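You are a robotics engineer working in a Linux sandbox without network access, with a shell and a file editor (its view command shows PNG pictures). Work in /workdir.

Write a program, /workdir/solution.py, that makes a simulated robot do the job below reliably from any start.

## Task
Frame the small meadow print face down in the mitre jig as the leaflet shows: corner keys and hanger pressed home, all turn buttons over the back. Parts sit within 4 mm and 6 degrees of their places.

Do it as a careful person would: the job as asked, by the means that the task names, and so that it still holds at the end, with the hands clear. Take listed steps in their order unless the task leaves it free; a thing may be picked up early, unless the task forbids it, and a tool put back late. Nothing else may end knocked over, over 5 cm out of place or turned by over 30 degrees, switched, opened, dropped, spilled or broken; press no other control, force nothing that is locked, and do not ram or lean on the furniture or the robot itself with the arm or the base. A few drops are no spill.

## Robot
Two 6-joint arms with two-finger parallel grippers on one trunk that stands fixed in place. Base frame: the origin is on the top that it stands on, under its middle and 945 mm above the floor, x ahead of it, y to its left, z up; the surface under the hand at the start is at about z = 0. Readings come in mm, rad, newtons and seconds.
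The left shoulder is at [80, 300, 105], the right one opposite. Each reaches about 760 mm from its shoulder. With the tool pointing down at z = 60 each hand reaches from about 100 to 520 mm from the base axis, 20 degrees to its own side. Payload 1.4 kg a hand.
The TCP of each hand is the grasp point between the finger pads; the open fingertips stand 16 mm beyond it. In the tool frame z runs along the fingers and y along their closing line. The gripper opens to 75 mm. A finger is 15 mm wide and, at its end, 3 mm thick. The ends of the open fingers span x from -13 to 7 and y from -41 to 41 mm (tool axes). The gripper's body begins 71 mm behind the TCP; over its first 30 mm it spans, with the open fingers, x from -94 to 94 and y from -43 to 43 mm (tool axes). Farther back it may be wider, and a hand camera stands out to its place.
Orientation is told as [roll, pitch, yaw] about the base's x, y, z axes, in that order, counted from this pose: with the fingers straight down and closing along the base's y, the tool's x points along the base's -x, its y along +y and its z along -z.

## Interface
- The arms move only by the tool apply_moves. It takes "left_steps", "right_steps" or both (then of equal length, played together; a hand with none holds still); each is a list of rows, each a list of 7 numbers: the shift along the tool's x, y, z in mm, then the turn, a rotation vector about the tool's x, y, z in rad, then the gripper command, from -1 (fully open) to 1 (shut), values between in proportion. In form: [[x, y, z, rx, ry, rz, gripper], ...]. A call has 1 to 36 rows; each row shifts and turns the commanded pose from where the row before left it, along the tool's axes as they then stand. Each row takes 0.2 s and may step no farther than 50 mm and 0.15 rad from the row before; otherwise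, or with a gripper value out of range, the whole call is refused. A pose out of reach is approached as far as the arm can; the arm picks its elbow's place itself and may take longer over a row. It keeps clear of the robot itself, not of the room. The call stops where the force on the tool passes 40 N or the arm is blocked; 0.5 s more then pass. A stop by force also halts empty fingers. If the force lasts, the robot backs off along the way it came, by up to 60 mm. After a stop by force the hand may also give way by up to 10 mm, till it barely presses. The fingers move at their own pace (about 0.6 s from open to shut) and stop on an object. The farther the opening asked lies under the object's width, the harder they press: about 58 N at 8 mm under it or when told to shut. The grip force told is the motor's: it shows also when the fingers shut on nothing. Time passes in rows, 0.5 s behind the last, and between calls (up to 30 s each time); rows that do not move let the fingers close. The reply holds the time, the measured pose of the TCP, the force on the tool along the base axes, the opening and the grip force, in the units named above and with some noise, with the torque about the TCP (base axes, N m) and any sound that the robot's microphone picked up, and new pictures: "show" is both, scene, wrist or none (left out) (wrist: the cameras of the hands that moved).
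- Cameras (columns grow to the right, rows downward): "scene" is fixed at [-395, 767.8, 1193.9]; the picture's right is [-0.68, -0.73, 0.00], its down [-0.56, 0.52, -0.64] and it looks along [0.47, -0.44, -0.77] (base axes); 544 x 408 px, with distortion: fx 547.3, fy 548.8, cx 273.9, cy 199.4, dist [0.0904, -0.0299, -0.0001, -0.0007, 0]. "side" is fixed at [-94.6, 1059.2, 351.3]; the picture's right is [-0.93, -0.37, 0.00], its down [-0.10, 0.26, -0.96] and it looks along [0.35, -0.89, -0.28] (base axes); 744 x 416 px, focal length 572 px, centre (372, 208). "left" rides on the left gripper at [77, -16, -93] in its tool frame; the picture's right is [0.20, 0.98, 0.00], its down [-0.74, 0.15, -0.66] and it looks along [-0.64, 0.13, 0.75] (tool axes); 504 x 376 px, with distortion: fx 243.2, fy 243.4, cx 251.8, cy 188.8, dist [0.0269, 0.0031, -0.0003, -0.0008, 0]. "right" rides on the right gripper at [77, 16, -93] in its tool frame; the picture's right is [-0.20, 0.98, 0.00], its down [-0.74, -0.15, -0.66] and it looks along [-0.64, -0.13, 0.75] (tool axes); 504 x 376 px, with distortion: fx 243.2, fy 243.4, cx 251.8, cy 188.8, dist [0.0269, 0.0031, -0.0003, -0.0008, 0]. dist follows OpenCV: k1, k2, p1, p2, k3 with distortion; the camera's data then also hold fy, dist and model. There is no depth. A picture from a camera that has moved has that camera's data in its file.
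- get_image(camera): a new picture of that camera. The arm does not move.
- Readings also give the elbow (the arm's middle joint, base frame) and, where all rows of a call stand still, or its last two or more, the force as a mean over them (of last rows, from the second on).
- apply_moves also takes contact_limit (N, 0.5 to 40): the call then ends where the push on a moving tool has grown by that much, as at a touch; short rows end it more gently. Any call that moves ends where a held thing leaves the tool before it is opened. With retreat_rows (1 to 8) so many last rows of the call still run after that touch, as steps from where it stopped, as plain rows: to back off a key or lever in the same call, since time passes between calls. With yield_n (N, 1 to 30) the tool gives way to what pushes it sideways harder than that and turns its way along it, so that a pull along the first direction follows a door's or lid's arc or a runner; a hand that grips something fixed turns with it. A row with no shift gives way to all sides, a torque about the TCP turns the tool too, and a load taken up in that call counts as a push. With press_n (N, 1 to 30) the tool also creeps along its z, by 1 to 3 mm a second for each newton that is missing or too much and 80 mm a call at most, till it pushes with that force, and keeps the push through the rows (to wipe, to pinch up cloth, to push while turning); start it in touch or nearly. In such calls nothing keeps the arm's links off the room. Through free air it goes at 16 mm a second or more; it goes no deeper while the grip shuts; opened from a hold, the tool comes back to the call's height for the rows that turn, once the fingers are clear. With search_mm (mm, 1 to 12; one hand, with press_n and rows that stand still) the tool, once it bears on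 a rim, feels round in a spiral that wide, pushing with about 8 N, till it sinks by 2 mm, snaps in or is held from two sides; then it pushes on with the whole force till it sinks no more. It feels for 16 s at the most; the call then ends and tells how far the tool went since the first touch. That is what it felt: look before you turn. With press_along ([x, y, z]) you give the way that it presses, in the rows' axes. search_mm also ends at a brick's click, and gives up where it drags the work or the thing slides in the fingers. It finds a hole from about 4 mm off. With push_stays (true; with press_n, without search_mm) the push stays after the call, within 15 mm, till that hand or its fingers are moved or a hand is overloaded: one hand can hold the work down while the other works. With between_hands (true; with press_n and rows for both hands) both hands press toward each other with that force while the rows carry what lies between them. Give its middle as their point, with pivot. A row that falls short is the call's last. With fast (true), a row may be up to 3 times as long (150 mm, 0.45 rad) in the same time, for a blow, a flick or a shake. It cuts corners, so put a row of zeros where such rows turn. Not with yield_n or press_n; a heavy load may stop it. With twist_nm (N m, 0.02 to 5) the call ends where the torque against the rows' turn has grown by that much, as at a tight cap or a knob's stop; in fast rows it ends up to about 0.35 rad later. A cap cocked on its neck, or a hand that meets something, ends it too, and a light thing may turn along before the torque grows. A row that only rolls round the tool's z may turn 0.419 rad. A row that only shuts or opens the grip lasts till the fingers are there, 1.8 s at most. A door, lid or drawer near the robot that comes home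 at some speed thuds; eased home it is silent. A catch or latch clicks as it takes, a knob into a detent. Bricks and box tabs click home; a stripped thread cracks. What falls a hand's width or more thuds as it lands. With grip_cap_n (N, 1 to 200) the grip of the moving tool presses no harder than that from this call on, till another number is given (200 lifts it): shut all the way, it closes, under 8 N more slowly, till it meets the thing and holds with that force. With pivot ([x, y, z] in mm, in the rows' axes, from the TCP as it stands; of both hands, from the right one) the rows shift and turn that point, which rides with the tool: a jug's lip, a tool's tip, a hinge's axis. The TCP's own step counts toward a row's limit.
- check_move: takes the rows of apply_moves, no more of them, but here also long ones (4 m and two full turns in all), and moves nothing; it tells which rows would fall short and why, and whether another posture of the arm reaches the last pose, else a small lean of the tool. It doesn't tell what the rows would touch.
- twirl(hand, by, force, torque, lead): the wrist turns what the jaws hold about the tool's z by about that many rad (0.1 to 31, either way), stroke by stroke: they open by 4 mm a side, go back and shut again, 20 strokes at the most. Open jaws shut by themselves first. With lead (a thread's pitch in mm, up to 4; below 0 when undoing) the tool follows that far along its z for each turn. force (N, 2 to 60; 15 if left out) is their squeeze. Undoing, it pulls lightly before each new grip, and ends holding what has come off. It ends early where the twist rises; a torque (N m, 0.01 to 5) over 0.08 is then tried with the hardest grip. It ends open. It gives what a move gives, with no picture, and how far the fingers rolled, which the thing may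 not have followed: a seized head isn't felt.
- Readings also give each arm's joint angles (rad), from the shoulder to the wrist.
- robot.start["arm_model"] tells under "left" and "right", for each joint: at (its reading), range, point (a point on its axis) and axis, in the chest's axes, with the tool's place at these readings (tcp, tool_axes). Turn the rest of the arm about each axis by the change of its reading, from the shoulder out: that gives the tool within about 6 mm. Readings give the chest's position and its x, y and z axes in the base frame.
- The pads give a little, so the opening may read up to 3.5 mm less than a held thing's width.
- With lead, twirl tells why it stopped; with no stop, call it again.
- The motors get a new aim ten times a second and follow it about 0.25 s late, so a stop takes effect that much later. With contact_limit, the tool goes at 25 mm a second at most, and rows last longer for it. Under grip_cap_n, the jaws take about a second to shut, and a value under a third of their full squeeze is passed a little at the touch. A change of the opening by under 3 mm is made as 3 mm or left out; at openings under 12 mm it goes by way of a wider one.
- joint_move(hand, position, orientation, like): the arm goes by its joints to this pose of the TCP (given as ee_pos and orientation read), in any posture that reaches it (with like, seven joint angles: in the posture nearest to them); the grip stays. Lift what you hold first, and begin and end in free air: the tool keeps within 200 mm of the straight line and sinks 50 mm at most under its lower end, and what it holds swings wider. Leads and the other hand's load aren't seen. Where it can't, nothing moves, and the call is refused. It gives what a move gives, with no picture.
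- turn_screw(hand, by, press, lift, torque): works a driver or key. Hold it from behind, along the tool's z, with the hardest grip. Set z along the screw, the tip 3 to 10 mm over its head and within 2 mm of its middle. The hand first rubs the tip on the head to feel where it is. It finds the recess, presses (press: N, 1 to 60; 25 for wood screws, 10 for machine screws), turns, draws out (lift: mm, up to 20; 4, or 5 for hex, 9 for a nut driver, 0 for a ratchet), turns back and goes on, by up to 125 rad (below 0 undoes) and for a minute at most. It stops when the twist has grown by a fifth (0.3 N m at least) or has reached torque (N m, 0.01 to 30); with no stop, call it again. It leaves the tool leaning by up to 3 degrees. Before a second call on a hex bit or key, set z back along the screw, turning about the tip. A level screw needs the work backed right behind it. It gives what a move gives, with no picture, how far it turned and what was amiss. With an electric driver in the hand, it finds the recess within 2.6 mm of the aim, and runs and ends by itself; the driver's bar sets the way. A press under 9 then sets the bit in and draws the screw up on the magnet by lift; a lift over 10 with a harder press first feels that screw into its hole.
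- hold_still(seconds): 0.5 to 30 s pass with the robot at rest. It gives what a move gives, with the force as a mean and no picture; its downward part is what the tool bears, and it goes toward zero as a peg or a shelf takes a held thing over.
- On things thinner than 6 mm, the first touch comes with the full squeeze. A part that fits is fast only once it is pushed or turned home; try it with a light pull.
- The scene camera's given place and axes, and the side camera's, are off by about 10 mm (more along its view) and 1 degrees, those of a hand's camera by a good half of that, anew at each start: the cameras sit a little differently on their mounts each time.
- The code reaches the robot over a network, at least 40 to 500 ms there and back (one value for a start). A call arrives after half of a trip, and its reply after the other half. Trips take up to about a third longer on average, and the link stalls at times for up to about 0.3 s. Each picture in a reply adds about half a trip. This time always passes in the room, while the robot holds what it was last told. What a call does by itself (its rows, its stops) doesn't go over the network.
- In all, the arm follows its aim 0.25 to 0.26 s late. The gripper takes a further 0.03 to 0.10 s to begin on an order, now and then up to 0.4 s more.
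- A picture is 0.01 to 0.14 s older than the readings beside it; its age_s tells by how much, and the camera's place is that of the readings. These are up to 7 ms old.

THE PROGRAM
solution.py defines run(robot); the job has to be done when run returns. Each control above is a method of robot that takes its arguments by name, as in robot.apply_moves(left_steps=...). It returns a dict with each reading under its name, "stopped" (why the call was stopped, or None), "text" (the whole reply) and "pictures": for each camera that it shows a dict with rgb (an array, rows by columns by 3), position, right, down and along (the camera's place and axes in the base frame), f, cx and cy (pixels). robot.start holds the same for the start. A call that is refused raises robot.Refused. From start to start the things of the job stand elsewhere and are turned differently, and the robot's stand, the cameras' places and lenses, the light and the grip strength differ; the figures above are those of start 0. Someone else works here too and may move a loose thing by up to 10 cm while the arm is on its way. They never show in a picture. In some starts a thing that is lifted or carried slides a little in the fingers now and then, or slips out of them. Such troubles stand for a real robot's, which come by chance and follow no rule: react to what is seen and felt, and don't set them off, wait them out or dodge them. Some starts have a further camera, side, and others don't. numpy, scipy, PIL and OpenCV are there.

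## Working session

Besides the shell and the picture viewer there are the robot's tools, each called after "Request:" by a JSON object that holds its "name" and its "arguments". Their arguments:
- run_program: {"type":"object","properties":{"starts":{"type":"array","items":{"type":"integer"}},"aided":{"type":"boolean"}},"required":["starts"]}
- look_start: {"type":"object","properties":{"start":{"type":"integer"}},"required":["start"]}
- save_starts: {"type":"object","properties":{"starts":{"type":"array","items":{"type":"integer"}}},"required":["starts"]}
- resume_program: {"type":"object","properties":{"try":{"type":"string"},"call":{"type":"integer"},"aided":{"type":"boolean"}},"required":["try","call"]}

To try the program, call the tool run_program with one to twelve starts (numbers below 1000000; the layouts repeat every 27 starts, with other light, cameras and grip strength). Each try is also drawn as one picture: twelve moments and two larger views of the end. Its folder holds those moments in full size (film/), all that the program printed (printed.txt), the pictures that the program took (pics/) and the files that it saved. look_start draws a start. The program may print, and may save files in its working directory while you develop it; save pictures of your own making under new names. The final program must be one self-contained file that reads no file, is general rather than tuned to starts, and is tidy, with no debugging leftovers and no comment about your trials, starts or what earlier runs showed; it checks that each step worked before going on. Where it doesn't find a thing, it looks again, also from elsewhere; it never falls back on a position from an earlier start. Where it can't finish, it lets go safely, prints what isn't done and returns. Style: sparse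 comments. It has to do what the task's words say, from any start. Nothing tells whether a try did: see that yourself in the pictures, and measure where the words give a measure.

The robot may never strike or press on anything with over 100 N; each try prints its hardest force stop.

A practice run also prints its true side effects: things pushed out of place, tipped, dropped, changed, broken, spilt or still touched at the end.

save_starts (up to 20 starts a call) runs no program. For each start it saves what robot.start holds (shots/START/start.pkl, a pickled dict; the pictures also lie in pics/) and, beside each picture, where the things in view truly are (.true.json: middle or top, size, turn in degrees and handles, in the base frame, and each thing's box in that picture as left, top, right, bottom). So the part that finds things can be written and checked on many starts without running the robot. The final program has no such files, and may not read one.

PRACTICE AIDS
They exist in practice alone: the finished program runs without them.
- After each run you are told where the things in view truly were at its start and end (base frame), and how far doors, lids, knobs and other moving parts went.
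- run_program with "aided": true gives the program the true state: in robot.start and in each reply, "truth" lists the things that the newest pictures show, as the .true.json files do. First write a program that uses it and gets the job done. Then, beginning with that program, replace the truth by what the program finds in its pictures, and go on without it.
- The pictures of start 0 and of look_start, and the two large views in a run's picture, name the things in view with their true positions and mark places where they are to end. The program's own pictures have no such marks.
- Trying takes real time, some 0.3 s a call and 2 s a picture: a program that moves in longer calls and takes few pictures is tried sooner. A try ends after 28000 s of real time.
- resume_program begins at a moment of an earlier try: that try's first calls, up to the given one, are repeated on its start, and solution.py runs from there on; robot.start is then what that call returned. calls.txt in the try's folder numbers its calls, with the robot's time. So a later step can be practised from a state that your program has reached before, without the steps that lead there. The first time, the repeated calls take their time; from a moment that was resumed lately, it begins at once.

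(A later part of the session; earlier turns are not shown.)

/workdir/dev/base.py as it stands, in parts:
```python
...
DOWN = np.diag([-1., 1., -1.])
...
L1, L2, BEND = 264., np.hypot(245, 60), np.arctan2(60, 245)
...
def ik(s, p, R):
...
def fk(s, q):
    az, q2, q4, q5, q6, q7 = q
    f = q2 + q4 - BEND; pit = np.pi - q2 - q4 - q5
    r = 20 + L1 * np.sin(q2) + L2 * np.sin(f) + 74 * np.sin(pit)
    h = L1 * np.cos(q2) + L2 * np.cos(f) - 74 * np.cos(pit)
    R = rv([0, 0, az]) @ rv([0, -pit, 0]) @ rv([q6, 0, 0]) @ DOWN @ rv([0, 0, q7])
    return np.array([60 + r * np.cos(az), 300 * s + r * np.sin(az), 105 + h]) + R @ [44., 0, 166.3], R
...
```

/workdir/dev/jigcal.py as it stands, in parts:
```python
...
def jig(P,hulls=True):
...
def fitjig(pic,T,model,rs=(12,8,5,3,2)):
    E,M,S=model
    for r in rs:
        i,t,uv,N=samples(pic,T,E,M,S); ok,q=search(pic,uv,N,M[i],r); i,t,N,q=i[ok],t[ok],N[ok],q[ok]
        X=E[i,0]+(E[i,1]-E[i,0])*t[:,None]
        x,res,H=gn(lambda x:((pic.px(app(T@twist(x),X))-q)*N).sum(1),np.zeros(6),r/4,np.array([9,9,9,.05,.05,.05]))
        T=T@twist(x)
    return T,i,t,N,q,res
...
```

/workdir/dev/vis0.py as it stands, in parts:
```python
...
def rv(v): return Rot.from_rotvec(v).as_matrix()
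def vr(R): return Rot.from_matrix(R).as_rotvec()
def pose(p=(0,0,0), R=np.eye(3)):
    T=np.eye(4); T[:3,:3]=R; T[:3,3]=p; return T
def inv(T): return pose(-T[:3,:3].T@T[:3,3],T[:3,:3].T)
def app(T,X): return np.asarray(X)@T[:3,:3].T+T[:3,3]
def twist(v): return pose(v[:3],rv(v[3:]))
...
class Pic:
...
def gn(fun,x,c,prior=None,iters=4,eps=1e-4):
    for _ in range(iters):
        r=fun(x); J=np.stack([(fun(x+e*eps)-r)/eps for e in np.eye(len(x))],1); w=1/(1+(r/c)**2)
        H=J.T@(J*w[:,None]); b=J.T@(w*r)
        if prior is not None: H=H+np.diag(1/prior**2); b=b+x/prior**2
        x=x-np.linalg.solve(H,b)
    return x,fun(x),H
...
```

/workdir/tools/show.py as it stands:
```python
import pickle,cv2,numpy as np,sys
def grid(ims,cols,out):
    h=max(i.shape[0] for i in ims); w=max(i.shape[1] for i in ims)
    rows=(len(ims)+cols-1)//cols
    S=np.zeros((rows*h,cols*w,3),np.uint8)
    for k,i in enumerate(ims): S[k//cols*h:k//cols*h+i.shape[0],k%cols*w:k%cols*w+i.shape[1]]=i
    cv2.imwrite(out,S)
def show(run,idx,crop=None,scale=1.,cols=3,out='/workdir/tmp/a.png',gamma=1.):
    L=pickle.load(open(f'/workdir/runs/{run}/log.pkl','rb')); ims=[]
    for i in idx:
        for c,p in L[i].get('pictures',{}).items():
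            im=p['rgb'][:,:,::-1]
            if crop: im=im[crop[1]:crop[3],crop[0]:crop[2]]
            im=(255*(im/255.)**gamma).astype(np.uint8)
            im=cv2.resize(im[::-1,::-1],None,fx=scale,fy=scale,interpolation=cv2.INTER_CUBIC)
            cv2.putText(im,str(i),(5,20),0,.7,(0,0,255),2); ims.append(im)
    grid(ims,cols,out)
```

View /workdir/tmp/a.png

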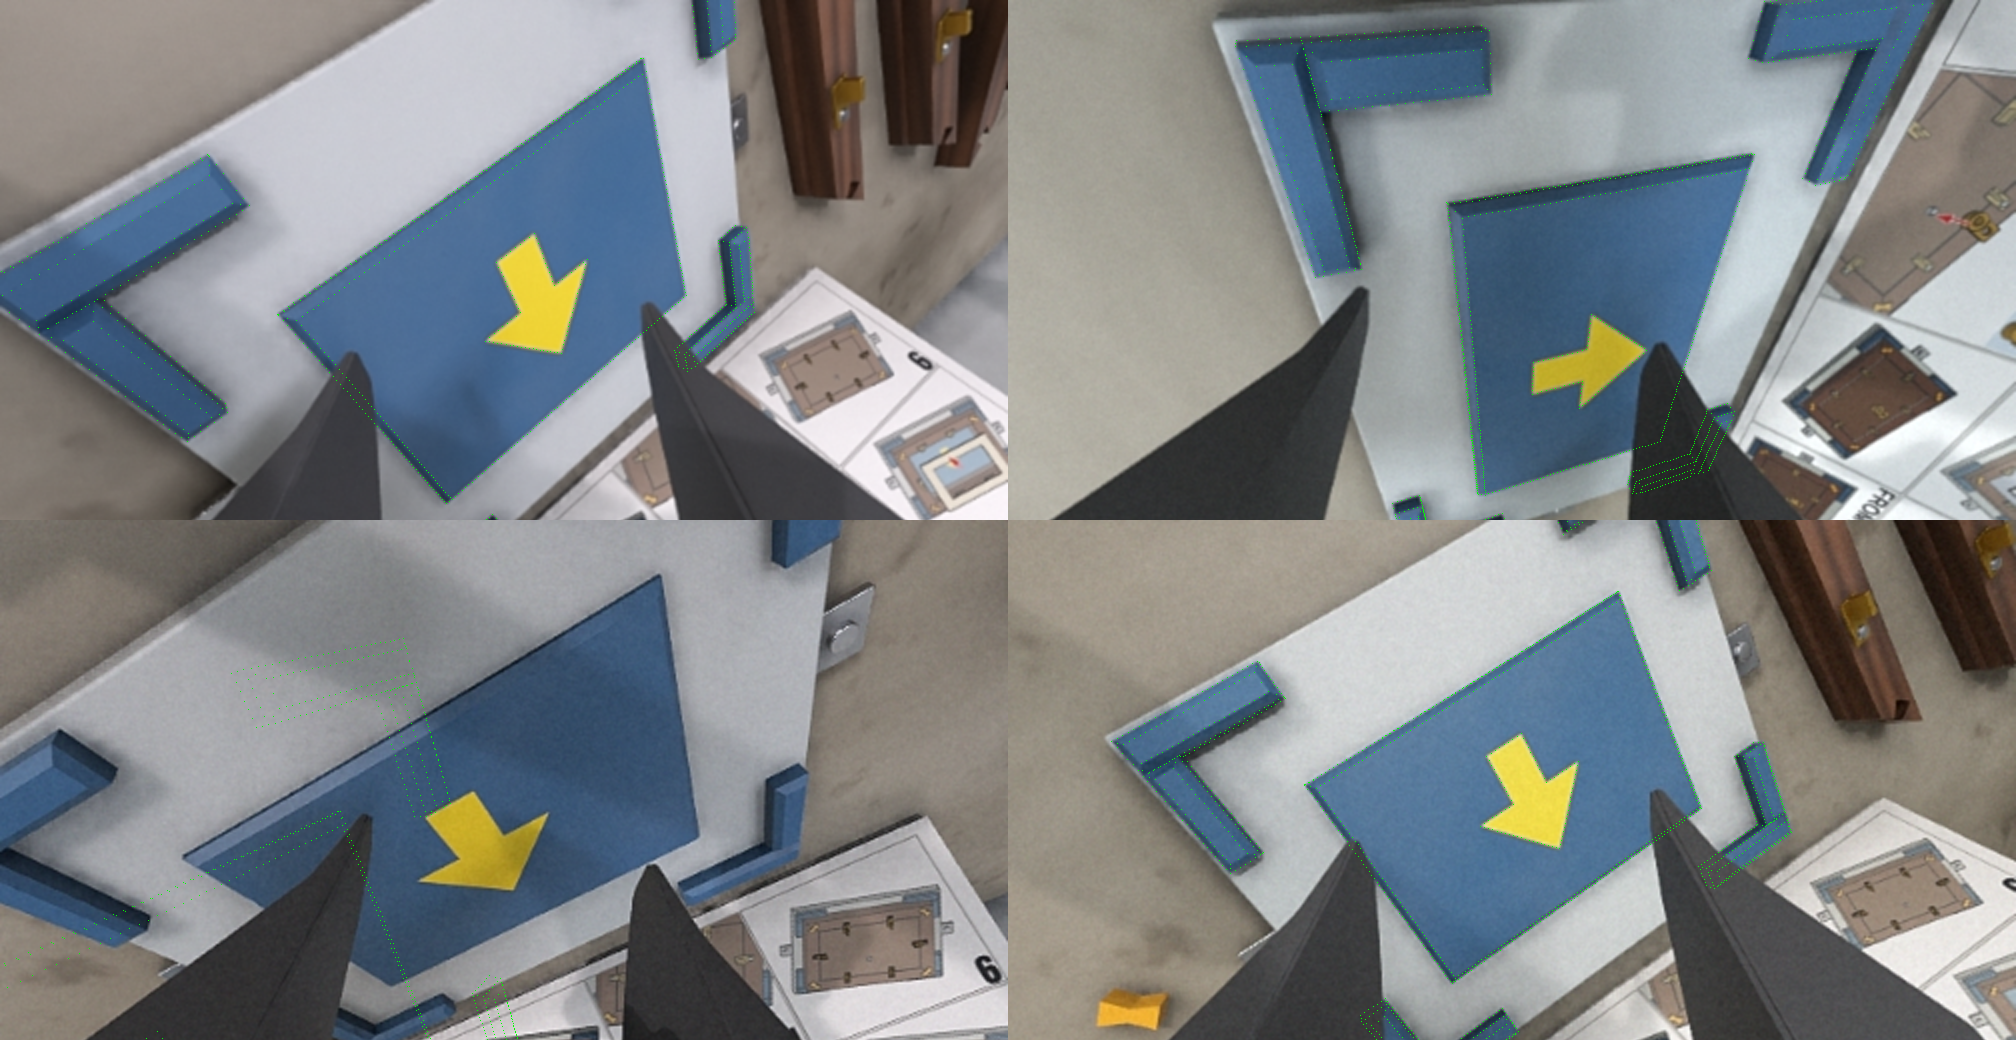

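```bash
cd /workdir; cat > dev/kincal.py <<'E'
import sys; sys.path[:0]=['/workdir/dev','/workdir/tools']
from vis0 import *
from base import ik,fk,DOWN,BEND,L1,L2
from scipy.optimize import least_squares
P,V=pickle.load(open('/workdir/tmp/jigcal.pkl','rb'))
logs={r:pickle.load(open(f'/workdir/runs/{r}/log.pkl','rb')) for r in set(v[0] for v in V)}
def qof(r,side):
    s=1 if side=='left' else -1
    return ik(s,np.array(r[side+'_ee_pos']),Rot.from_euler('xyz',r[side+'_orientation']).as_matrix()@DOWN)
def chain(s,q):
    az,q2,q4,q5,q6,q7=q; Z=rv([0,0,az]); b=np.array([60,300*s,105.])
    f=q2+q4-BEND; pit=np.pi-q2-q4-q5
    sh=b+Z@[20,0,0]; el=sh+Z@[L1*np.sin(q2),0,L1*np.cos(q2)]; wr=el+Z@[L2*np.sin(f),0,L2*np.cos(f)]
    B=Z@rv([0,-pit,0]); W=wr+B@[0,0,-74]; R=B@rv([q6,0,0])@DOWN@rv([0,0,q7])
    return np.array([b,sh,el,wr,W,W]),np.array([[0,0,1],Z[:,1],Z[:,1],Z[:,1],B[:,0],R[:,2]]),W+R@[44,0,166.3],R,B
def grav(s,q):
    Pn,A,p,R,B=chain(s,q)
    ms=[(1.47,(Pn[1]+Pn[2])/2,1),(.98,(Pn[2]+Pn[3])/2,2),(.47,Pn[3]+B@[30,0,-55],3),(.4,Pn[4]+R@[0,0,0],4),(.6,p+R@[-35,0,-90],5)]
    return np.array([sum(np.cross(c-Pn[j],[0,0,-9.81*m])@A[j] for m,c,k in ms if k>=j)/1000 for j in range(6)])
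D={}
for run,k,side,T,n,med in V:
    if n<200 or med>.14: continue
    r=logs[run][k]; s=1 if side=='left' else -1; q=qof(r,side); qc=ik(s,*r['cmd'][1:]); qp=qof(logs[run][k-1],side)
    Tc=Pic(r['pictures'][side]).T; p,R=fk(s,q)
    D.setdefault((run,side),[]).append(dict(q=q,qc=qc,dq=q-qp,T=T,mount=inv(pose(p,R))@Tc,g=grav(s,q),n=n,k=k))
def fit(run,feats,verbose=True,sig=None):
    sides=['left','right']; nf=len(feats)
    def res(x,raw=False):
        J=pose(x[:3],rv([0,0,x[3]])); out=[]; pri=[]
        for a,side in enumerate(sides):
            y=x[4+a*(6+6*nf):4+(a+1)*(6+6*nf)]; s=1 if side=='left' else -1; d=D[run,side]
            m0=d[0]['mount'].copy(); m0[:3,3]=np.mean([e['mount'][:3,3] for e in d],0)
            for e in d:
                dq=sum(y[6+6*j:12+6*j]*f(e) for j,f in enumerate(feats))
                Tc=pose(*fk(s,e['q']+dq))@m0@twist(y[:6])
                E=inv(Tc)@J@inv(e['T']); c=e['T'][:3,3]
                out.append(np.r_[app(E,c)-c,np.degrees(vr(E[:3,:3]))*4])
            pri+=[y[:3]/10,y[3:6]/.03,y[6:]/.2]
        return np.array(out) if raw else np.r_[np.ravel(out),np.concatenate(pri)*.5]
    x=np.zeros(4+2*(6+6*nf)); x[:3]=[297,-70,12] if run!='006_start3' else [292,140,12]
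    x=least_squares(res,x,x_scale='jac',loss='soft_l1',max_nfev=15).x; r=res(x,True)
    print(run,len(r),'J',x[:3],np.degrees(x[3]).round(2),'rms mm',r[:,:3].std(0),'deg',r[:,3:].std(0)/4)
    if verbose:
        for a,side in enumerate(sides):
            y=x[4+a*(6+6*nf):4+(a+1)*(6+6*nf)]; print('  ',side,'mount',y[:3],np.degrees(y[3:6]),'| deg:',*np.degrees(y[6:]).reshape(-1,6))
    return x,r
if __name__=='__main__':
    for k,d in D.items():
        e=np.degrees([x['qc']-x['q'] for x in d]); sg=np.sign([x['dq'] for x in d])
        print(k,len(d),'lag*dir',(e*sg).mean(0),'sd',(e*sg).std(0),'mean',e.mean(0),'grav',np.mean([x['g'] for x in d],0),np.std([x['g'] for x in d],0),np.std([x['mount'][:3,3] for x in d],0))
    for feats in ([lambda e:1],[lambda e:1,lambda e:e['g']],[lambda e:1,lambda e:e['g'],lambda e:np.sign(e['dq'])]):
        for run in sorted(logs): fit(run,feats)
E
time python3 dev/kincal.py
```

```text
('006_start4', 'right') 27 lag*dir [0.15 0.54 0.53 0.63 0.47 0.32] sd [0.12 0.38 0.29 0.33 0.19 0.22] mean [-0.02  0.25 -0.02 -0.07 -0.04  0.05] grav [0.   5.77 5.06 0.26 0.02 0.  ] [0.   1.41 0.15 0.16 0.17 0.02] [0.29 0.51 0.2 ]
('006_start4', 'left') 19 lag*dir [0.18 0.75 0.59 0.57 0.5  0.41] sd [0.12 0.24 0.43 0.25 0.15 0.16] mean [ 0.01  0.15 -0.37  0.09  0.06  0.01] grav [ 0.    8.06  5.21  0.41 -0.    0.  ] [0.   1.47 0.15 0.15 0.14 0.02] [0.43 0.75 0.27]
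('006_start3', 'right') 28 lag*dir [0.25 0.91 0.62 0.5  0.53 0.44] sd [0.1  0.26 0.4  0.38 0.22 0.15] mean [ 0.06 -0.05  0.12 -0.22  0.04 -0.05] grav [ 0.    9.43  5.3   0.51 -0.06 -0.01] [0.   1.19 0.18 0.15 0.15 0.02] [0.37 0.23 0.19]
('006_start3', 'left') 18 lag*dir [0.22 0.5  0.64 0.52 0.57 0.45] sd [0.18 0.2  0.32 0.24 0.18 0.2 ] mean [ 0.09 -0.08 -0.21  0.19  0.1  -0.07] grav [ 0.    4.44  5.12  0.31 -0.02  0.  ] [0.   1.72 0.25 0.26 0.12 0.01] [0.63 0.85 0.26]
('006_start31', 'right') 28 lag*dir [0.2  0.5  0.48 0.56 0.47 0.34] sd [0.2  0.4  0.4  0.4  0.14 0.19] mean [ 0.05  0.17 -0.09 -0.    0.04  0.08] grav [ 0.    5.69  5.07  0.26  0.01 -0.  ] [0.   1.46 0.16 0.17 0.17 0.02] [0.23 0.43 0.11]
('006_start31', 'left') 17 lag*dir [0.23 0.76 0.69 0.61 0.46 0.41] sd [0.09 0.24 0.45 0.35 0.14 0.12] mean [-0.05  0.24 -0.52  0.23 -0.   -0.1 ] grav [0.   8.12 5.22 0.41 0.   0.  ] [0.   1.42 0.14 0.15 0.13 0.02] [0.42 0.64 0.28]
006_start3 46 J [303.8  107.17  14.29] -2.09 rms mm [1.67 1.08 1.43] deg [0.21 0.23 0.24]
   left mount [-0.83  6.16 -3.06] [0.69 0.09 0.4 ] | deg: [-2.13 -1.38  2.12 -5.15  0.09  0.1 ]
   right mount [-2.5  -2.06 -9.12] [-0.39 -0.02 -0.64] | deg: [-3.54  0.67  0.37  3.28  2.68 -0.64]
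006_start31 45 J [289.01 -87.68   7.  ] -0.64 rms mm [1.33 1.59 0.7 ] deg [0.19 0.2  0.18]
   left mount [-4.92 -7.52 -0.3 ] [ 0.35  0.39 -0.84] | deg: [ 0.3  -0.06  2.02  1.19 -0.87 -1.06]
   right mount [0.42 2.44 9.37] [ 0.01  0.9  -1.32] | deg: [-1.58  1.18  0.62  3.24  0.72 -2.75]
006_start4 46 J [288.63 -88.21   8.43] -0.51 rms mm [1.6  1.59 0.85] deg [0.32 0.31 0.29]
   left mount [-1.36 -2.29  3.02] [-0.71  0.37 -0.97] | deg: [ 0.36  0.21  1.89  1.3  -1.14 -1.23]
   right mount [-1.01 -2.49  4.13] [ 0.18  0.81 -1.14] | deg: [-1.56  1.47  0.62  3.21  0.62 -2.41]
006_start3 46 J [297.78 119.84  11.86] -0.66 rms mm [1.37 1.95 1.33] deg [0.44 0.46 0.39]
   left mount [-1.93  1.55 -1.68] [ 0.33 -0.22  0.4 ] | deg: [-1.12 -4.66  1.55 -3.1   0.07 -0.53] [0.   0.36 0.25 0.58 3.99 8.73]
   right mount [-0.71 -1.52 -3.58] [ 0.56 -0.24 -0.8 ] | deg: [-1.77  0.43  0.    1.67  2.1  -0.33] [  0.     0.02  -0.     1.91   0.92 -10.  ]
006_start31 45 J [288.7  -87.44   6.  ] -0.56 rms mm [1.11 1.24 0.73] deg [0.14 0.2  0.18]
   left mount [-5.79 -6.53 -0.44] [ 0.54  0.53 -0.94] | deg: [ 0.32 -0.44  1.45  0.79 -0.89 -0.95] [-0.    0.    0.26 -0.57  1.36  1.66]
   right mount [ 0.86  1.88 10.82] [ 0.16  0.97 -1.35] | deg: [-1.6   1.05  0.36  2.97  0.7  -2.82] [-0.   -0.02  0.07  1.03  0.52 -2.68]
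006_start4 46 J [287.38 -88.99   8.07] -0.67 rms mm [1.87 1.18 0.79] deg [0.17 0.17 0.14]
   left mount [-1.7  -1.68  4.09] [-0.03  0.66 -1.43] | deg: [ 0.12 -0.32  1.22  0.91 -0.86 -1.1 ] [ 0.   -0.    0.21 -0.48  0.11  1.62]
   right mount [ 0.38 -3.66  5.17] [ 0.34  0.77 -1.38] | deg: [-1.75  0.96  0.54  2.91  0.74 -2.27] [-0.   -0.03  0.1   0.77  0.18 -2.45]
006_start3 46 J [303.18 110.34  12.85] -1.65 rms mm [0.66 0.91 0.92] deg [0.37 0.29 0.28]
   left mount [-3.98  5.95 -0.78] [ 0.98 -0.14  1.22] | deg: [-1.6  -4.8   1.6  -5.06 -0.15 -0.55] [ -0.     0.4    0.24   1.49   2.26 -12.83] [-0.11 -0.08 -0.14  0.01 -0.09 -0.11]
   right mount [-2.52 -1.72 -8.33] [-0.15 -0.06 -0.52] | deg: [-3.15  0.63 -0.02  2.66  2.51 -0.78] [ 0.    0.05 -0.02  1.14  0.58 -0.48] [-0.14 -0.06 -0.01  0.04 -0.02 -0.04]
006_start31 45 J [288.96 -85.79   5.79] -0.3 rms mm [1.13 1.27 0.97] deg [0.18 0.22 0.17]
   left mount [-5.71 -6.85 -1.45] [ 0.44  0.57 -0.92] | deg: [ 0.48 -0.42  1.49  0.67 -0.95 -1.03] [-0.    0.01  0.27 -0.28  1.53  1.12] [-0.11  0.   -0.01  0.   -0.03 -0.07]
   right mount [ 0.85  2.12 10.32] [ 0.19  1.   -1.23] | deg: [-1.32  1.09  0.28  2.65  0.62 -2.9 ] [ 0.    0.03  0.06  1.49  0.25 -5.13] [-0.16 -0.1   0.02  0.04 -0.02 -0.06]
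006_start4 46 J [287.97 -88.58   8.4 ] -0.58 rms mm [1.64 1.05 0.93] deg [0.18 0.16 0.08]
   left mount [-1.76 -1.23  3.7 ] [-0.01  0.57 -1.37] | deg: [ 0.2  -0.28  1.2   0.81 -0.89 -1.13] [ 0.   -0.    0.21 -0.11  0.68 -1.94] [-0.16 -0.    0.01  0.05  0.02 -0.04]
   right mount [ 0.46 -3.33  4.49] [ 0.3   0.77 -1.27] | deg: [-1.69  0.97  0.49  2.7   0.68 -2.4 ] [ 0.    0.01  0.09  1.31 -0.13 -2.04] [-0.16 -0.09  0.    0.03 -0.04 -0.06]
real	0m33.391s
user	0m38.308s
sys	0m0.358s
```

```bash
cd /workdir; python3 - <<'E'
import sys; sys.path[:0]=['/workdir/dev','/workdir/tools']
from kincal import *
run='006_start4'
x,r=fit(run,[lambda e:1,lambda e:e['g'],lambda e:np.sign(e['dq'])])
j=0
for side in ['left','right']:
  for e in D[run,side]:
    s=1 if side=='left' else -1
    Q=np.array(logs[run][e['k']][side+'_joint angles']); Q=np.array([-s*Q[0],Q[1],Q[3],Q[4],s*(Q[5]-np.pi/2),-s*Q[6]])
    print(e['k'],e['n'],r[j],e['mount'][:3,3],np.degrees(vr(D[run,side][0]['mount'][:3,:3].T@e['mount'][:3,:3])),(Q-e['q'])*1000,e['q']); j+=1
E
```

```text
006_start4 46 J [287.97 -88.58   8.4 ] -0.58 rms mm [1.64 1.05 0.93] deg [0.18 0.16 0.08]
   left mount [-1.76 -1.23  3.7 ] [-0.01  0.57 -1.37] | deg: [ 0.2  -0.28  1.2   0.81 -0.89 -1.13] [ 0.   -0.    0.21 -0.11  0.68 -1.94] [-0.16 -0.    0.01  0.05  0.02 -0.04]
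   right mount [ 0.46 -3.33  4.49] [ 0.3   0.77 -1.27] | deg: [-1.69  0.97  0.49  2.7   0.68 -2.4 ] [ 0.    0.01  0.09  1.31 -0.13 -2.04] [-0.16 -0.09  0.    0.03 -0.04 -0.06]
35 530 [-0.84  0.89  0.43 -0.32  0.32  0.1 ] [ 76.34 -17.06 -93.48] [0. 0. 0.] [ 1.34  2.54 -2.71  2.64 -0.94  1.78] [-0.66  0.55  1.42  1.06 -0.48 -0.85]
36 410 [-2.16 -1.2  -0.26 -0.45 -0.23 -0.38] [ 76.19 -15.86 -93.06] [ 0.03 -0.03  0.  ] [ 0.34  2.24 -3.62  2.1  -0.3   0.95] [-1.03  0.6   1.13  1.26  0.23 -0.31]
38 502 [-1.87  0.57  0.6   1.26  0.3  -0.08] [ 77.33 -14.7  -93.54] [-0.07 -0.07 -0.04] [ 1.4   0.12 -1.69  3.03 -0.61  0.27] [-0.83  0.59  1.17  1.27 -0.34  1.11]
39 451 [-3.14  0.22 -0.04  1.28 -0.72 -0.45] [ 76.89 -14.97 -93.34] [ 0.02  0.02 -0.02] [-0.01  0.67 -2.33  2.12  2.17 -1.03] [-0.95  0.18  1.64  1.   -0.16  0.79]
41 474 [ 0.27 -1.89 -0.86 -1.06 -0.68 -0.61] [ 76.36 -16.61 -93.21] [-0.06 -0.03  0.01] [ 1.08  0.56 -0.56  0.77  1.01  0.56] [-1.26  0.37  1.3   1.36  0.33 -1.2 ]
43 367 [-1.52  0.09  0.17 -0.83  0.01 -0.02] [ 76.58 -16.09 -93.06] [-0.09 -0.02 -0.03] [-0.55  0.02  0.43 -2.21  0.46 -1.25] [-0.7   0.54  1.13  1.38 -0.44 -0.16]
46 433 [-0.13  0.62 -0.3  -0.41 -0.35 -0.7 ] [ 76.19 -16.69 -92.81] [-0.04  0.01 -0.15] [ 0.28 -0.75  1.37 -1.45 -1.31 -1.9 ] [-0.81  0.16  1.54  1.2  -0.26 -0.93]
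47 518 [-0.86  0.57 -0.77 -0.59 -0.31  0.06] [ 76.42 -16.8  -93.13] [-0.07 -0.08 -0.  ] [-0.6   0.45  0.49  0.75  1.32  0.33] [-0.71  0.35  1.47  1.08 -0.28 -0.77]
51 423 [-4.2  -0.21  0.23  1.   -0.02  0.19] [ 77.26 -14.97 -92.71] [-0.08 -0.04 -0.05] [ 0.1  -0.32 -0.48 -1.3  -1.31  0.02] [-1.23  0.16  1.55  1.15  0.22  0.84]
52 481 [-1.74  0.03  0.26  1.37  0.47  0.07] [ 77.6  -14.86 -93.11] [-0.07 -0.04 -0.02] [ 0.5   1.23  1.34 -0.88 -0.42  1.55] [-0.92  0.45  1.31  1.19 -0.15  1.01]
53 456 [-4.07 -0.57  1.48  1.01 -0.47  0.35] [ 76.93 -15.19 -92.96] [ 0.02 -0.02  0.03] [ 0.91  1.36 -0.48 -1.26  1.18  0.44] [-1.29  0.32  1.64  0.96  0.33  0.59]
54 429 [-3.75  1.65  0.67 -0.18 -0.22  0.08] [ 77.36 -15.41 -92.65] [-0.02  0.01 -0.07] [-0.25 -0.57  0.07  0.14  0.82 -2.14] [-1.44  0.04  1.91  0.86  0.65  0.77]
55 472 [-1.74 -1.2   0.   -0.83  0.31 -0.07] [ 76.78 -15.69 -92.89] [-0.09 -0.05 -0.06] [-0.27 -1.44  2.43 -2.75  0.9   0.68] [-1.11  0.58  1.15  1.25  0.24 -0.22]
56 358 [-4.45 -1.09  0.23  0.59  0.71 -0.22] [ 76.66 -15.57 -93.14] [-0.02  0.01 -0.09] [-1.29  0.52 -0.93  0.96 -0.94 -1.67] [-1.15  0.63  1.03  1.29  0.25  0.43]
60 385 [-1.24 -0.53 -0.54  0.96  0.38  0.31] [ 76.25 -15.94 -93.21] [-0.03 -0.04  0.  ] [-0.1   1.7  -0.59  0.58  0.21  0.57] [-0.71  0.56  1.18  1.28 -0.41  0.03]
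61 535 [-3.76  0.64  0.94  0.17 -1.06  0.08] [ 77.06 -15.27 -92.69] [-0.05 -0.02  0.04] [ 0.19  0.57 -0.31 -0.89  1.4  -0.63] [-1.2   0.14  1.83  0.73  0.25  0.68]
62 436 [-0.07 -1.14 -0.51 -0.48  0.79  0.17] [ 76.35 -16.08 -93.03] [-0.04  0.03 -0.06] [ 0.59 -0.96  0.55  0.67 -0.21 -1.41] [-0.92  0.4   1.17  1.38 -0.1  -0.33]
63 419 [ 1.89 -0.89 -0.98 -0.13 -0.12 -0.11] [ 76.62 -16.77 -93.08] [-0.03 -0.   -0.05] [-0.2  -0.49  0.33 -1.    0.15  0.54] [-1.03  0.24  1.36  1.31 -0.01 -1.22]
64 379 [ 0.52 -0.07 -1.25  0.63 -2.01  0.05] [ 77.09 -16.96 -92.51] [-0.12  0.01 -0.03] [ 0.51  1.29 -0.01  0.83  0.09 -1.21] [-1.24 -0.07  2.06  0.65  0.42 -1.78]
2 484 [-0.42 -0.35 -0.67  1.   -0.61 -0.18] [ 76.68  16.11 -94.09] [0. 0. 0.] [-1.14  0.4  -0.47  1.42 -0.88 -1.45] [ 0.53 -0.04  1.89  1.12  0.39 -0.09]
3 386 [-0.23  0.16 -1.03  0.51 -0.36 -0.14] [ 77.28  15.9  -93.77] [-0.03 -0.    0.03] [ 0.11  0.45 -0.22 -0.42  0.5   0.82] [ 0.93  0.3   1.5   1.38 -0.16 -0.5 ]
4 526 [-0.13 -1.22 -1.14  0.72 -0.71  0.14] [ 76.75  15.85 -93.7 ] [-0.05 -0.03  0.06] [-2.08  0.36  0.28 -0.83  0.43 -0.41] [ 0.38 -0.04  1.77  1.36  0.47 -0.14]
5 465 [ 1.49 -0.07  2.38  0.53  0.3  -0.23] [ 76.98  16.86 -93.5 ] [0.03 0.   0.06] [ 0.6   1.62 -0.01  0.08  1.94  0.18] [ 0.26 -0.22  2.29  0.76  0.56  0.58]
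6 483 [ 1.03  0.81 -1.18 -0.68 -1.35 -0.87] [ 77.49  16.69 -93.89] [-0.08  0.05 -0.01] [ 1.8  -0.45  2.04 -1.56  0.89  1.05] [0.42 0.3  1.69 1.18 0.4  0.67]
8 376 [ 0.72  0.95 -1.85  1.53  0.02  0.5 ] [ 76.85  15.29 -93.87] [-0.02  0.03  0.12] [-0.3   2.01 -2.03  1.55 -0.44  0.68] [ 0.81  0.44  1.39  1.34  0.01 -0.65]
9 527 [ 1.57 -1.75 -0.66 -1.24  0.84  0.3 ] [ 77.37  15.54 -93.72] [-0.14  0.04  0.04] [ 1.33 -0.33  0.91 -1.91  0.65  0.48] [ 1.15 -0.07  1.76  1.32 -0.4  -0.51]
10 546 [ 0.62 -0.28  0.73 -0.25  0.41  0.22] [ 77.46  15.31 -94.04] [-0.03 -0.02 -0.01] [ 0.75 -0.28  1.75 -1.19 -1.05  0.51] [ 1.07  0.09  1.82  1.07 -0.18 -1.34]
11 406 [-1.69  1.85  1.09 -0.53  0.06 -0.12] [ 77.03  15.23 -93.92] [-0.01  0.05 -0.02] [ 0.42  0.2   0.32 -0.76 -1.76 -0.92] [ 0.51  0.04  1.86  1.07  0.31 -1.27]
12 483 [ 0.26  0.63  0.13  0.21 -0.27  0.19] [ 77.65  15.58 -93.72] [-0.04 -0.    0.06] [-0.22 -0.51  0.78 -0.98  0.24  1.05] [ 0.96  0.21  1.58  1.38 -0.13 -1.4 ]
13 422 [-0.1  -1.43  0.96  0.4   0.57  0.21] [ 77.5   15.5  -93.71] [-0.03 -0.02  0.05] [ 0.82  0.6   1.08 -1.05 -0.84 -0.09] [ 1.1   0.22  1.84  1.04 -0.39 -0.85]
14 440 [ 0.05 -3.25  0.45 -1.25  0.6   0.15] [ 77.3   15.28 -93.77] [-0.07  0.08  0.11] [-0.91 -0.22 -1.46  0.57  0.69  0.66] [ 1.46 -0.1   1.96  1.25 -0.64 -0.25]
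15 450 [ 0.25 -1.51  1.51 -0.55  0.74  0.26] [ 77.72  15.28 -93.7 ] [-0.05  0.01  0.17] [-0.97  1.67 -1.17  1.21 -0.08  0.58] [ 1.21  0.05  2.01  0.97 -0.51 -0.91]
16 478 [-1.58  0.76  0.12 -0.25 -0.65 -0.28] [ 77.14  15.28 -94.4 ] [-0.    0.02  0.01] [ 2.32  0.6  -1.33  1.3  -1.33  0.7 ] [ 0.91  0.16  1.82  1.11 -0.09 -1.02]
17 478 [ 0.41  1.24  0.75 -0.67  0.84 -0.18] [ 76.72  15.63 -94.  ] [-0.05 -0.02  0.02] [ 0.66  0.45 -0.57 -0.08 -1.15 -0.77] [ 0.91  0.18  1.83  0.9  -0.32  0.02]
18 476 [-0.83  0.5   1.43 -0.84 -0.01  0.01] [ 76.89  15.8  -93.58] [-0.07 -0.04  0.05] [ 1.08  0.78 -0.29 -0.51 -1.44  0.38] [ 1.05  0.21  1.83  0.92 -0.44 -0.24]
19 454 [-1.41 -0.17 -0.66 -0.2  -0.22  0.48] [ 76.62  15.64 -94.05] [0.02 0.03 0.1 ] [-0.71  0.36 -1.19  0.75  2.04 -0.5 ] [ 0.99  0.12  1.67  1.25 -0.27  0.41]
20 489 [ 1.14  0.48 -1.12 -0.55 -0.74 -0.56] [ 77.12  16.5  -93.77] [-0.07 -0.    0.03] [-0.32  0.76 -1.37 -0.59 -0.85 -0.56] [0.28 0.1  1.81 1.25 0.52 0.57]
21 457 [-3.36 -0.48 -0.02 -0.49 -0.    0.02] [ 76.91  16.34 -93.7 ] [-0.12  0.01  0.09] [-0.01  0.02  1.91 -2.08 -1.86  1.33] [ 1.03  0.06  1.63  1.39 -0.26  1.3 ]
22 595 [ 0.93 -0.08  1.16 -0.07  0.14  0.1 ] [ 77.16  16.59 -93.58] [-0.07 -0.04  0.08] [ 0.08  0.22  0.46 -0.51 -1.46  1.48] [ 0.24 -0.22  2.1   0.96  0.47  0.52]
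23 400 [ 0.81 -0.58  1.07  0.16 -0.04 -0.39] [ 77.33  16.73 -93.67] [-0.1  -0.    0.08] [ 0.54 -2.28  1.89 -1.04 -0.84  1.32] [ 0.3  -0.2   2.12  0.86  0.55  0.64]
24 412 [-1.61 -2.04 -0.44  0.47 -0.37 -0.3 ] [ 76.9   15.73 -94.  ] [ 0.   -0.04  0.02] [ 0.77  1.62 -1.05  1.54 -0.45  1.98] [ 1.13  0.05  1.76  1.22 -0.41  0.19]
26 440 [-0.52 -0.18  0.08  0.42  0.14 -0.13] [ 77.07  15.51 -94.  ] [-0.08 -0.02  0.  ] [ 0.95 -0.95  0.44  1.31 -0.74  0.71] [ 1.01  0.18  1.83  1.   -0.36 -0.14]
27 476 [-0.44  1.47 -0.35 -0.23 -0.48 -0.1 ] [ 77.03  15.54 -93.84] [-0.09  0.    0.05] [-1.27 -1.39  1.6  -1.33 -0.03 -0.44] [ 0.77  0.29  1.53  1.22 -0.03 -0.4 ]
28 334 [ 0.77  0.9   0.26  0.07 -0.06 -0.19] [ 77.15  15.54 -93.86] [-0.   -0.    0.07] [-0.84  0.9  -0.03  0.67 -0.96  0.37] [ 0.49 -0.02  1.69  1.34  0.38 -1.07]
30 463 [ 0.94 -1.05  0.83  0.61  0.61  0.08] [ 77.38  16.47 -93.99] [-0.08  0.02  0.05] [ 0.71  0.51  1.38 -1.2  -0.86  0.68] [ 0.74 -0.19  2.2   0.8  -0.08  1.58]
31 548 [-1.    0.65 -2.   -0.26 -1.59 -0.93] [ 77.11  16.21 -94.13] [-0.01  0.    0.09] [-1.16 -0.34  0.66 -0.27 -0.37  0.55] [ 0.77  0.49  1.31  1.38 -0.03  0.49]
```

```bash
cd /workdir; cat > dev/kincal2.py <<'E'
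import sys; sys.path[:0]=['/workdir/dev','/workdir/tools']
from kincal import *
import jigcal
def fk2(s,q,geo):
    az,q2,q4,q5,q6,q7=q
    T=pose([60,300*s,105])@twist(geo[0])@pose(R=rv([0,0,az]))@pose([20,0,0])@twist(geo[1])@pose(R=rv([0,q2,0]))@pose([0,0,L1])@twist(geo[2])@pose(R=rv([0,q4-BEND,0]))@pose([0,0,L2])@twist(geo[3])@pose(R=rv([0,q5+BEND-np.pi,0]))@pose([0,0,-74])@twist(geo[4])@pose(R=rv([q6,0,0])@DOWN)@twist(geo[5])@pose(R=rv([0,0,q7]))@pose([44,0,166.3])
    return T
def fit2(run,side,feats,gs,J0,show=True):
    s=1 if side=='left' else -1; d=D[run,side]; nf=len(feats)
    m0=d[0]['mount'].copy(); m0[:3,3]=np.mean([e['mount'][:3,3] for e in d],0)
    sig=np.r_[30,30,5,.03,[6]*3,[.02]*3,np.concatenate([np.ones(6)*f[1] for f in feats]),np.ravel(gs)]+1e-7
    def model(x,e):
        y=x*sig; dq=sum(y[10+6*j:16+6*j]*f[0](e) for j,f in enumerate(feats))
        return inv(fk2(s,e['q']+dq,y[-36:].reshape(6,6))@m0@twist(y[4:10]))@pose(J0+y[:3],rv([0,0,y[3]]))
    def res(x):
        out=[]
        for e in d:
            E=model(x,e)@inv(e['T']); c=e['T'][:3,3]; out.append(np.r_[app(E,c)-c,np.degrees(vr(E[:3,:3]))*4])
        return np.ravel(out)/.3
    x,r,H=gn(res,np.zeros(len(sig)),4,np.ones(len(sig)),5); r=r.reshape(-1,6)*.3; y=x*sig
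    print(run,side,len(r),'J',J0+y[:3],np.degrees(y[3]).round(2),'rms mm',r[:,:3].std(0),'deg',r[:,3:].std(0)/4,'med',np.median(abs(r),0))
    if show:
        print('    mount',y[4:7],np.degrees(y[7:10]),'| deg:',*np.degrees(y[10:-36]).reshape(-1,6))
        if np.any(gs): print('    geo',*(y[-36:].reshape(6,6)*[1,1,1,57.3,57.3,57.3]))
    return lambda e:model(x,e)
J0s={'006_start4':np.array([290,-80,12.]),'006_start31':np.array([290,-80,12.]),'006_start3':np.array([295,130,12.])}
F=[(lambda e:1,.04),(lambda e:e['g'],.003),(lambda e:np.sign(e['dq']),.003)]
if __name__=='__main__':
    model=jigcal.jig(P); new={}
    for (run,side) in sorted(D):
        m=fit2(run,side,F,np.zeros((6,6)),J0s[run]); s=1 if side=='left' else -1
        for k,r in enumerate(logs[run][:-2]):
            if side not in r['pictures']: continue
            pic=Pic(r['pictures'][side]); q=qof(r,side)
            e=dict(q=q,qc=ik(s,*r['cmd'][1:]),dq=q-qof(logs[run][k-1],side),mount=inv(pose(*fk(s,q)))@pic.T,g=grav(s,q),k=k)
            T,i,t,N,u,res=jigcal.fitjig(pic,m(e),model,(8,5,3,2,2)); e.update(T=T,n=len(res),med=np.median(abs(res)))
            if e['n']>200 and e['med']<.14: new.setdefault((run,side),[]).append(e)
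    D.update(new); pickle.dump(D,open('/workdir/tmp/D.pkl','wb'))
    print()
    for (run,side) in sorted(D): fit2(run,side,F,np.tile([2,2,2,.01,.01,.01],(6,1)),J0s[run])
E
time python3 dev/kincal2.py
```

```text
006_start3 left 18 J [315.82 115.35  12.97] -0.08 rms mm [0.39 0.22 0.28] deg [0.06 0.08 0.09] med [0.28 0.16 0.22 0.18 0.21 0.3 ]
    mount [-2.01  1.46 -0.03] [ 0.43 -0.16  0.17] | deg: [ 0.13 -0.3  -0.64 -3.5   0.13  0.34] [ 0.    0.02  0.07  0.38  0.57 -0.01] [-0.16  0.01 -0.   -0.01 -0.08 -0.04]
006_start3 right 28 J [286.01 116.57  15.39] 0.55 rms mm [0.55 0.63 0.65] deg [0.15 0.12 0.08] med [0.22 0.37 0.31 0.41 0.24 0.21]
    mount [-1.61 -0.93 -9.59] [-0.29 -0.27 -0.46] | deg: [-1.05 -0.15  0.56  3.1   2.68 -1.05] [0.   0.06 0.02 0.06 0.37 0.07] [-0.14 -0.05 -0.01 -0.01 -0.04 -0.05]
006_start31 left 17 J [292.01 -88.4   17.04] -0.17 rms mm [0.45 0.58 0.5 ] deg [0.12 0.13 0.08] med [0.29 0.41 0.39 0.34 0.41 0.24]
    mount [-3.47 -3.78 -2.09] [ 0.67 -0.02 -0.32] | deg: [ 0.42 -0.78 -0.32  2.26 -0.75 -2.08] [ 0.    0.09  0.18  0.03  0.28 -0.02] [-0.14 -0.11  0.07  0.01 -0.04 -0.09]
006_start31 right 28 J [280.41 -86.47  17.49] 0.29 rms mm [0.56 0.69 0.38] deg [0.16 0.12 0.07] med [0.25 0.51 0.2  0.29 0.4  0.21]
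    mount [2.71 4.59 6.69] [-0.04  0.42 -0.95] | deg: [-0.59 -0.05  0.63  4.79  0.89 -3.32] [ 0.    0.01 -0.09  0.44  0.09 -0.04] [-0.15 -0.01  0.03 -0.04 -0.04 -0.07]
006_start4 left 19 J [291.56 -87.56  17.85] -0.19 rms mm [0.5  0.59 0.48] deg [0.14 0.13 0.07] med [0.35 0.38 0.31 0.38 0.29 0.17]
    mount [-0.91  1.23  2.57] [ 0.02 -0.1  -0.74] | deg: [ 0.46 -0.83  0.42  2.32 -0.78 -2.17] [ 0.    0.08  0.06  0.04  0.38 -0.05] [-0.15 -0.1   0.08  0.01 -0.04 -0.05]
006_start4 right 27 J [280.26 -86.65  17.62] 0.3 rms mm [0.62 0.64 0.4 ] deg [0.16 0.12 0.07] med [0.38 0.43 0.29 0.4  0.4  0.22]
    mount [ 2.   -2.22  3.59] [ 0.24  0.22 -0.94] | deg: [-0.59 -0.03  0.58  4.76  0.88 -2.8 ] [ 0.    0.01 -0.07  0.41  0.14 -0.08] [-0.13 -0.01  0.01 -0.05 -0.05 -0.08]

006_start3 left 30 J [316.27 114.7   12.13] 0.01 rms mm [0.33 0.23 0.29] deg [0.06 0.06 0.07] med [0.15 0.13 0.16 0.11 0.15 0.17]
    mount [-2.07  0.85  0.7 ] [ 0.43 -0.1   0.18] | deg: [-0.01 -0.48 -0.53 -3.2   0.05  0.19] [ 0.    0.    0.09  0.17  0.23 -0.03] [-0.14 -0.01 -0.01 -0.   -0.08 -0.04]
    geo [-0.09  0.07 -0.02  0.38  0.1  -0.  ] [-0.6  -0.33 -0.02 -0.15 -0.03  0.01] [ 0.01 -0.33  1.14  0.01 -0.03  0.2 ] [ 0.46 -0.33  0.93 -0.02 -0.2  -0.02] [ 0.5  -0.33  0.34  0.   -0.15 -0.13] [-0.51  0.95 -0.   -0.   -0.08  0.01]
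006_start3 right 30 J [284.49 119.02  14.93] 0.32 rms mm [0.17 0.26 0.18] deg [0.06 0.06 0.05] med [0.16 0.17 0.12 0.09 0.12 0.12]
    mount [-2.78 -1.   -8.25] [-0.21 -0.28 -0.16] | deg: [-0.76 -0.2   0.14  2.91  2.86 -0.46] [ 0.    0.04  0.03  0.12  0.22 -0.  ] [-0.15 -0.06 -0.02 -0.03 -0.03 -0.05]
    geo [ 0.05  0.05 -0.47 -0.91 -0.77 -0.05] [-0.06  0.15 -0.47  0.14 -0.01 -0.05] [-0.06  0.15  0.1  -0.01  0.01  0.02] [-0.48  0.15  0.72 -0.18  0.18  0.04] [ 0.07  0.15  0.29  0.18  0.19 -0.04] [-0.07 -0.35 -0.62 -0.18 -0.06 -0.03]
006_start31 left 30 J [289.56 -90.21  14.04] 0.03 rms mm [0.25 0.2  0.2 ] deg [0.06 0.05 0.05] med [0.18 0.15 0.17 0.18 0.16 0.11]
    mount [-3.06 -3.88 -1.5 ] [ 0.7  -0.04 -0.47] | deg: [ 0.21 -0.49  0.47  1.74 -1.13 -2.36] [0.   0.04 0.06 0.17 0.14 0.01] [-0.14 -0.05 -0.03 -0.04 -0.04 -0.05]
    geo [ 0.    0.05 -0.33  0.62 -0.59  0.01] [-0.42  0.07 -0.33  0.02 -0.03  0.01] [-0.16  0.07  0.01 -0.11  0.03 -0.05] [-0.22  0.07  0.19  0.    0.11  0.03] [-0.07  0.07 -0.27 -0.07  0.1  -0.02] [ 0.07 -0.49  0.16  0.07 -0.06 -0.15]
006_start31 right 30 J [279.77 -84.31  17.35] 0.01 rms mm [0.39 0.3  0.25] deg [0.08 0.08 0.06] med [0.24 0.21 0.2  0.28 0.15 0.17]
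    mount [1.91 3.95 7.07] [-0.08  0.38 -0.76] | deg: [-0.15 -0.1   0.16  4.29  1.07 -2.9 ] [ 0.    0.01  0.01  0.37  0.21 -0.02] [-0.15 -0.03  0.02 -0.05 -0.04 -0.04]
    geo [ 0.05  0.02 -0.86 -0.42 -0.3  -0.01] [ 0.62 -0.31 -0.86 -0.28 -0.01 -0.  ] [-0.04 -0.31  0.69  0.08  0.01 -0.13] [-0.71 -0.31  0.32 -0.05  0.27  0.19] [-0.02 -0.31  1.43  0.07  0.27 -0.22] [ 0.03  0.36  0.3  -0.07 -0.07 -0.18]
006_start4 left 30 J [289.39 -89.77  14.84] 0.03 rms mm [0.26 0.22 0.22] deg [0.07 0.05 0.06] med [0.2  0.14 0.16 0.18 0.12 0.16]
    mount [-0.33  1.29  3.1 ] [ 0.08 -0.11 -0.91] | deg: [ 0.19 -0.25  0.62  1.89 -1.14 -2.49] [ 0.    0.03 -0.    0.12  0.19  0.01] [-0.16 -0.05 -0.02 -0.04 -0.05 -0.05]
    geo [ 0.    0.04 -0.45  0.53 -0.61  0.01] [-0.05  0.06 -0.46 -0.   -0.02  0.01] [-0.14  0.06  0.03 -0.04  0.04 -0.03] [-0.22  0.06 -0.13  0.03  0.12  0.04] [-0.43  0.06  0.17 -0.07  0.07  0.04] [ 0.43 -0.54  0.17  0.07 -0.09 -0.16]
006_start4 right 30 J [278.79 -84.98  16.81] 0.02 rms mm [0.36 0.37 0.25] deg [0.08 0.07 0.05] med [0.26 0.24 0.17 0.2  0.2  0.15]
    mount [ 1.03 -2.22  3.38] [ 0.22  0.19 -0.72] | deg: [-0.16 -0.08  0.17  4.27  0.9  -2.37] [ 0.    0.01  0.01  0.44  0.26 -0.04] [-0.15 -0.04  0.02 -0.06 -0.05 -0.06]
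    geo [ 0.05  0.02 -0.77 -0.44 -0.34 -0.01] [ 0.12  0.24 -0.77  0.14 -0.   -0.02] [-0.04  0.24  0.3  -0.01  0.01 -0.19] [-0.71  0.24  0.16  0.02  0.27  0.07] [-0.31  0.24  0.28  0.06  0.23 -0.05] [ 0.31  0.23  0.45 -0.06 -0.08 -0.15]
real	1m3.135s
user	1m2.528s
sys	0m0.531s
```

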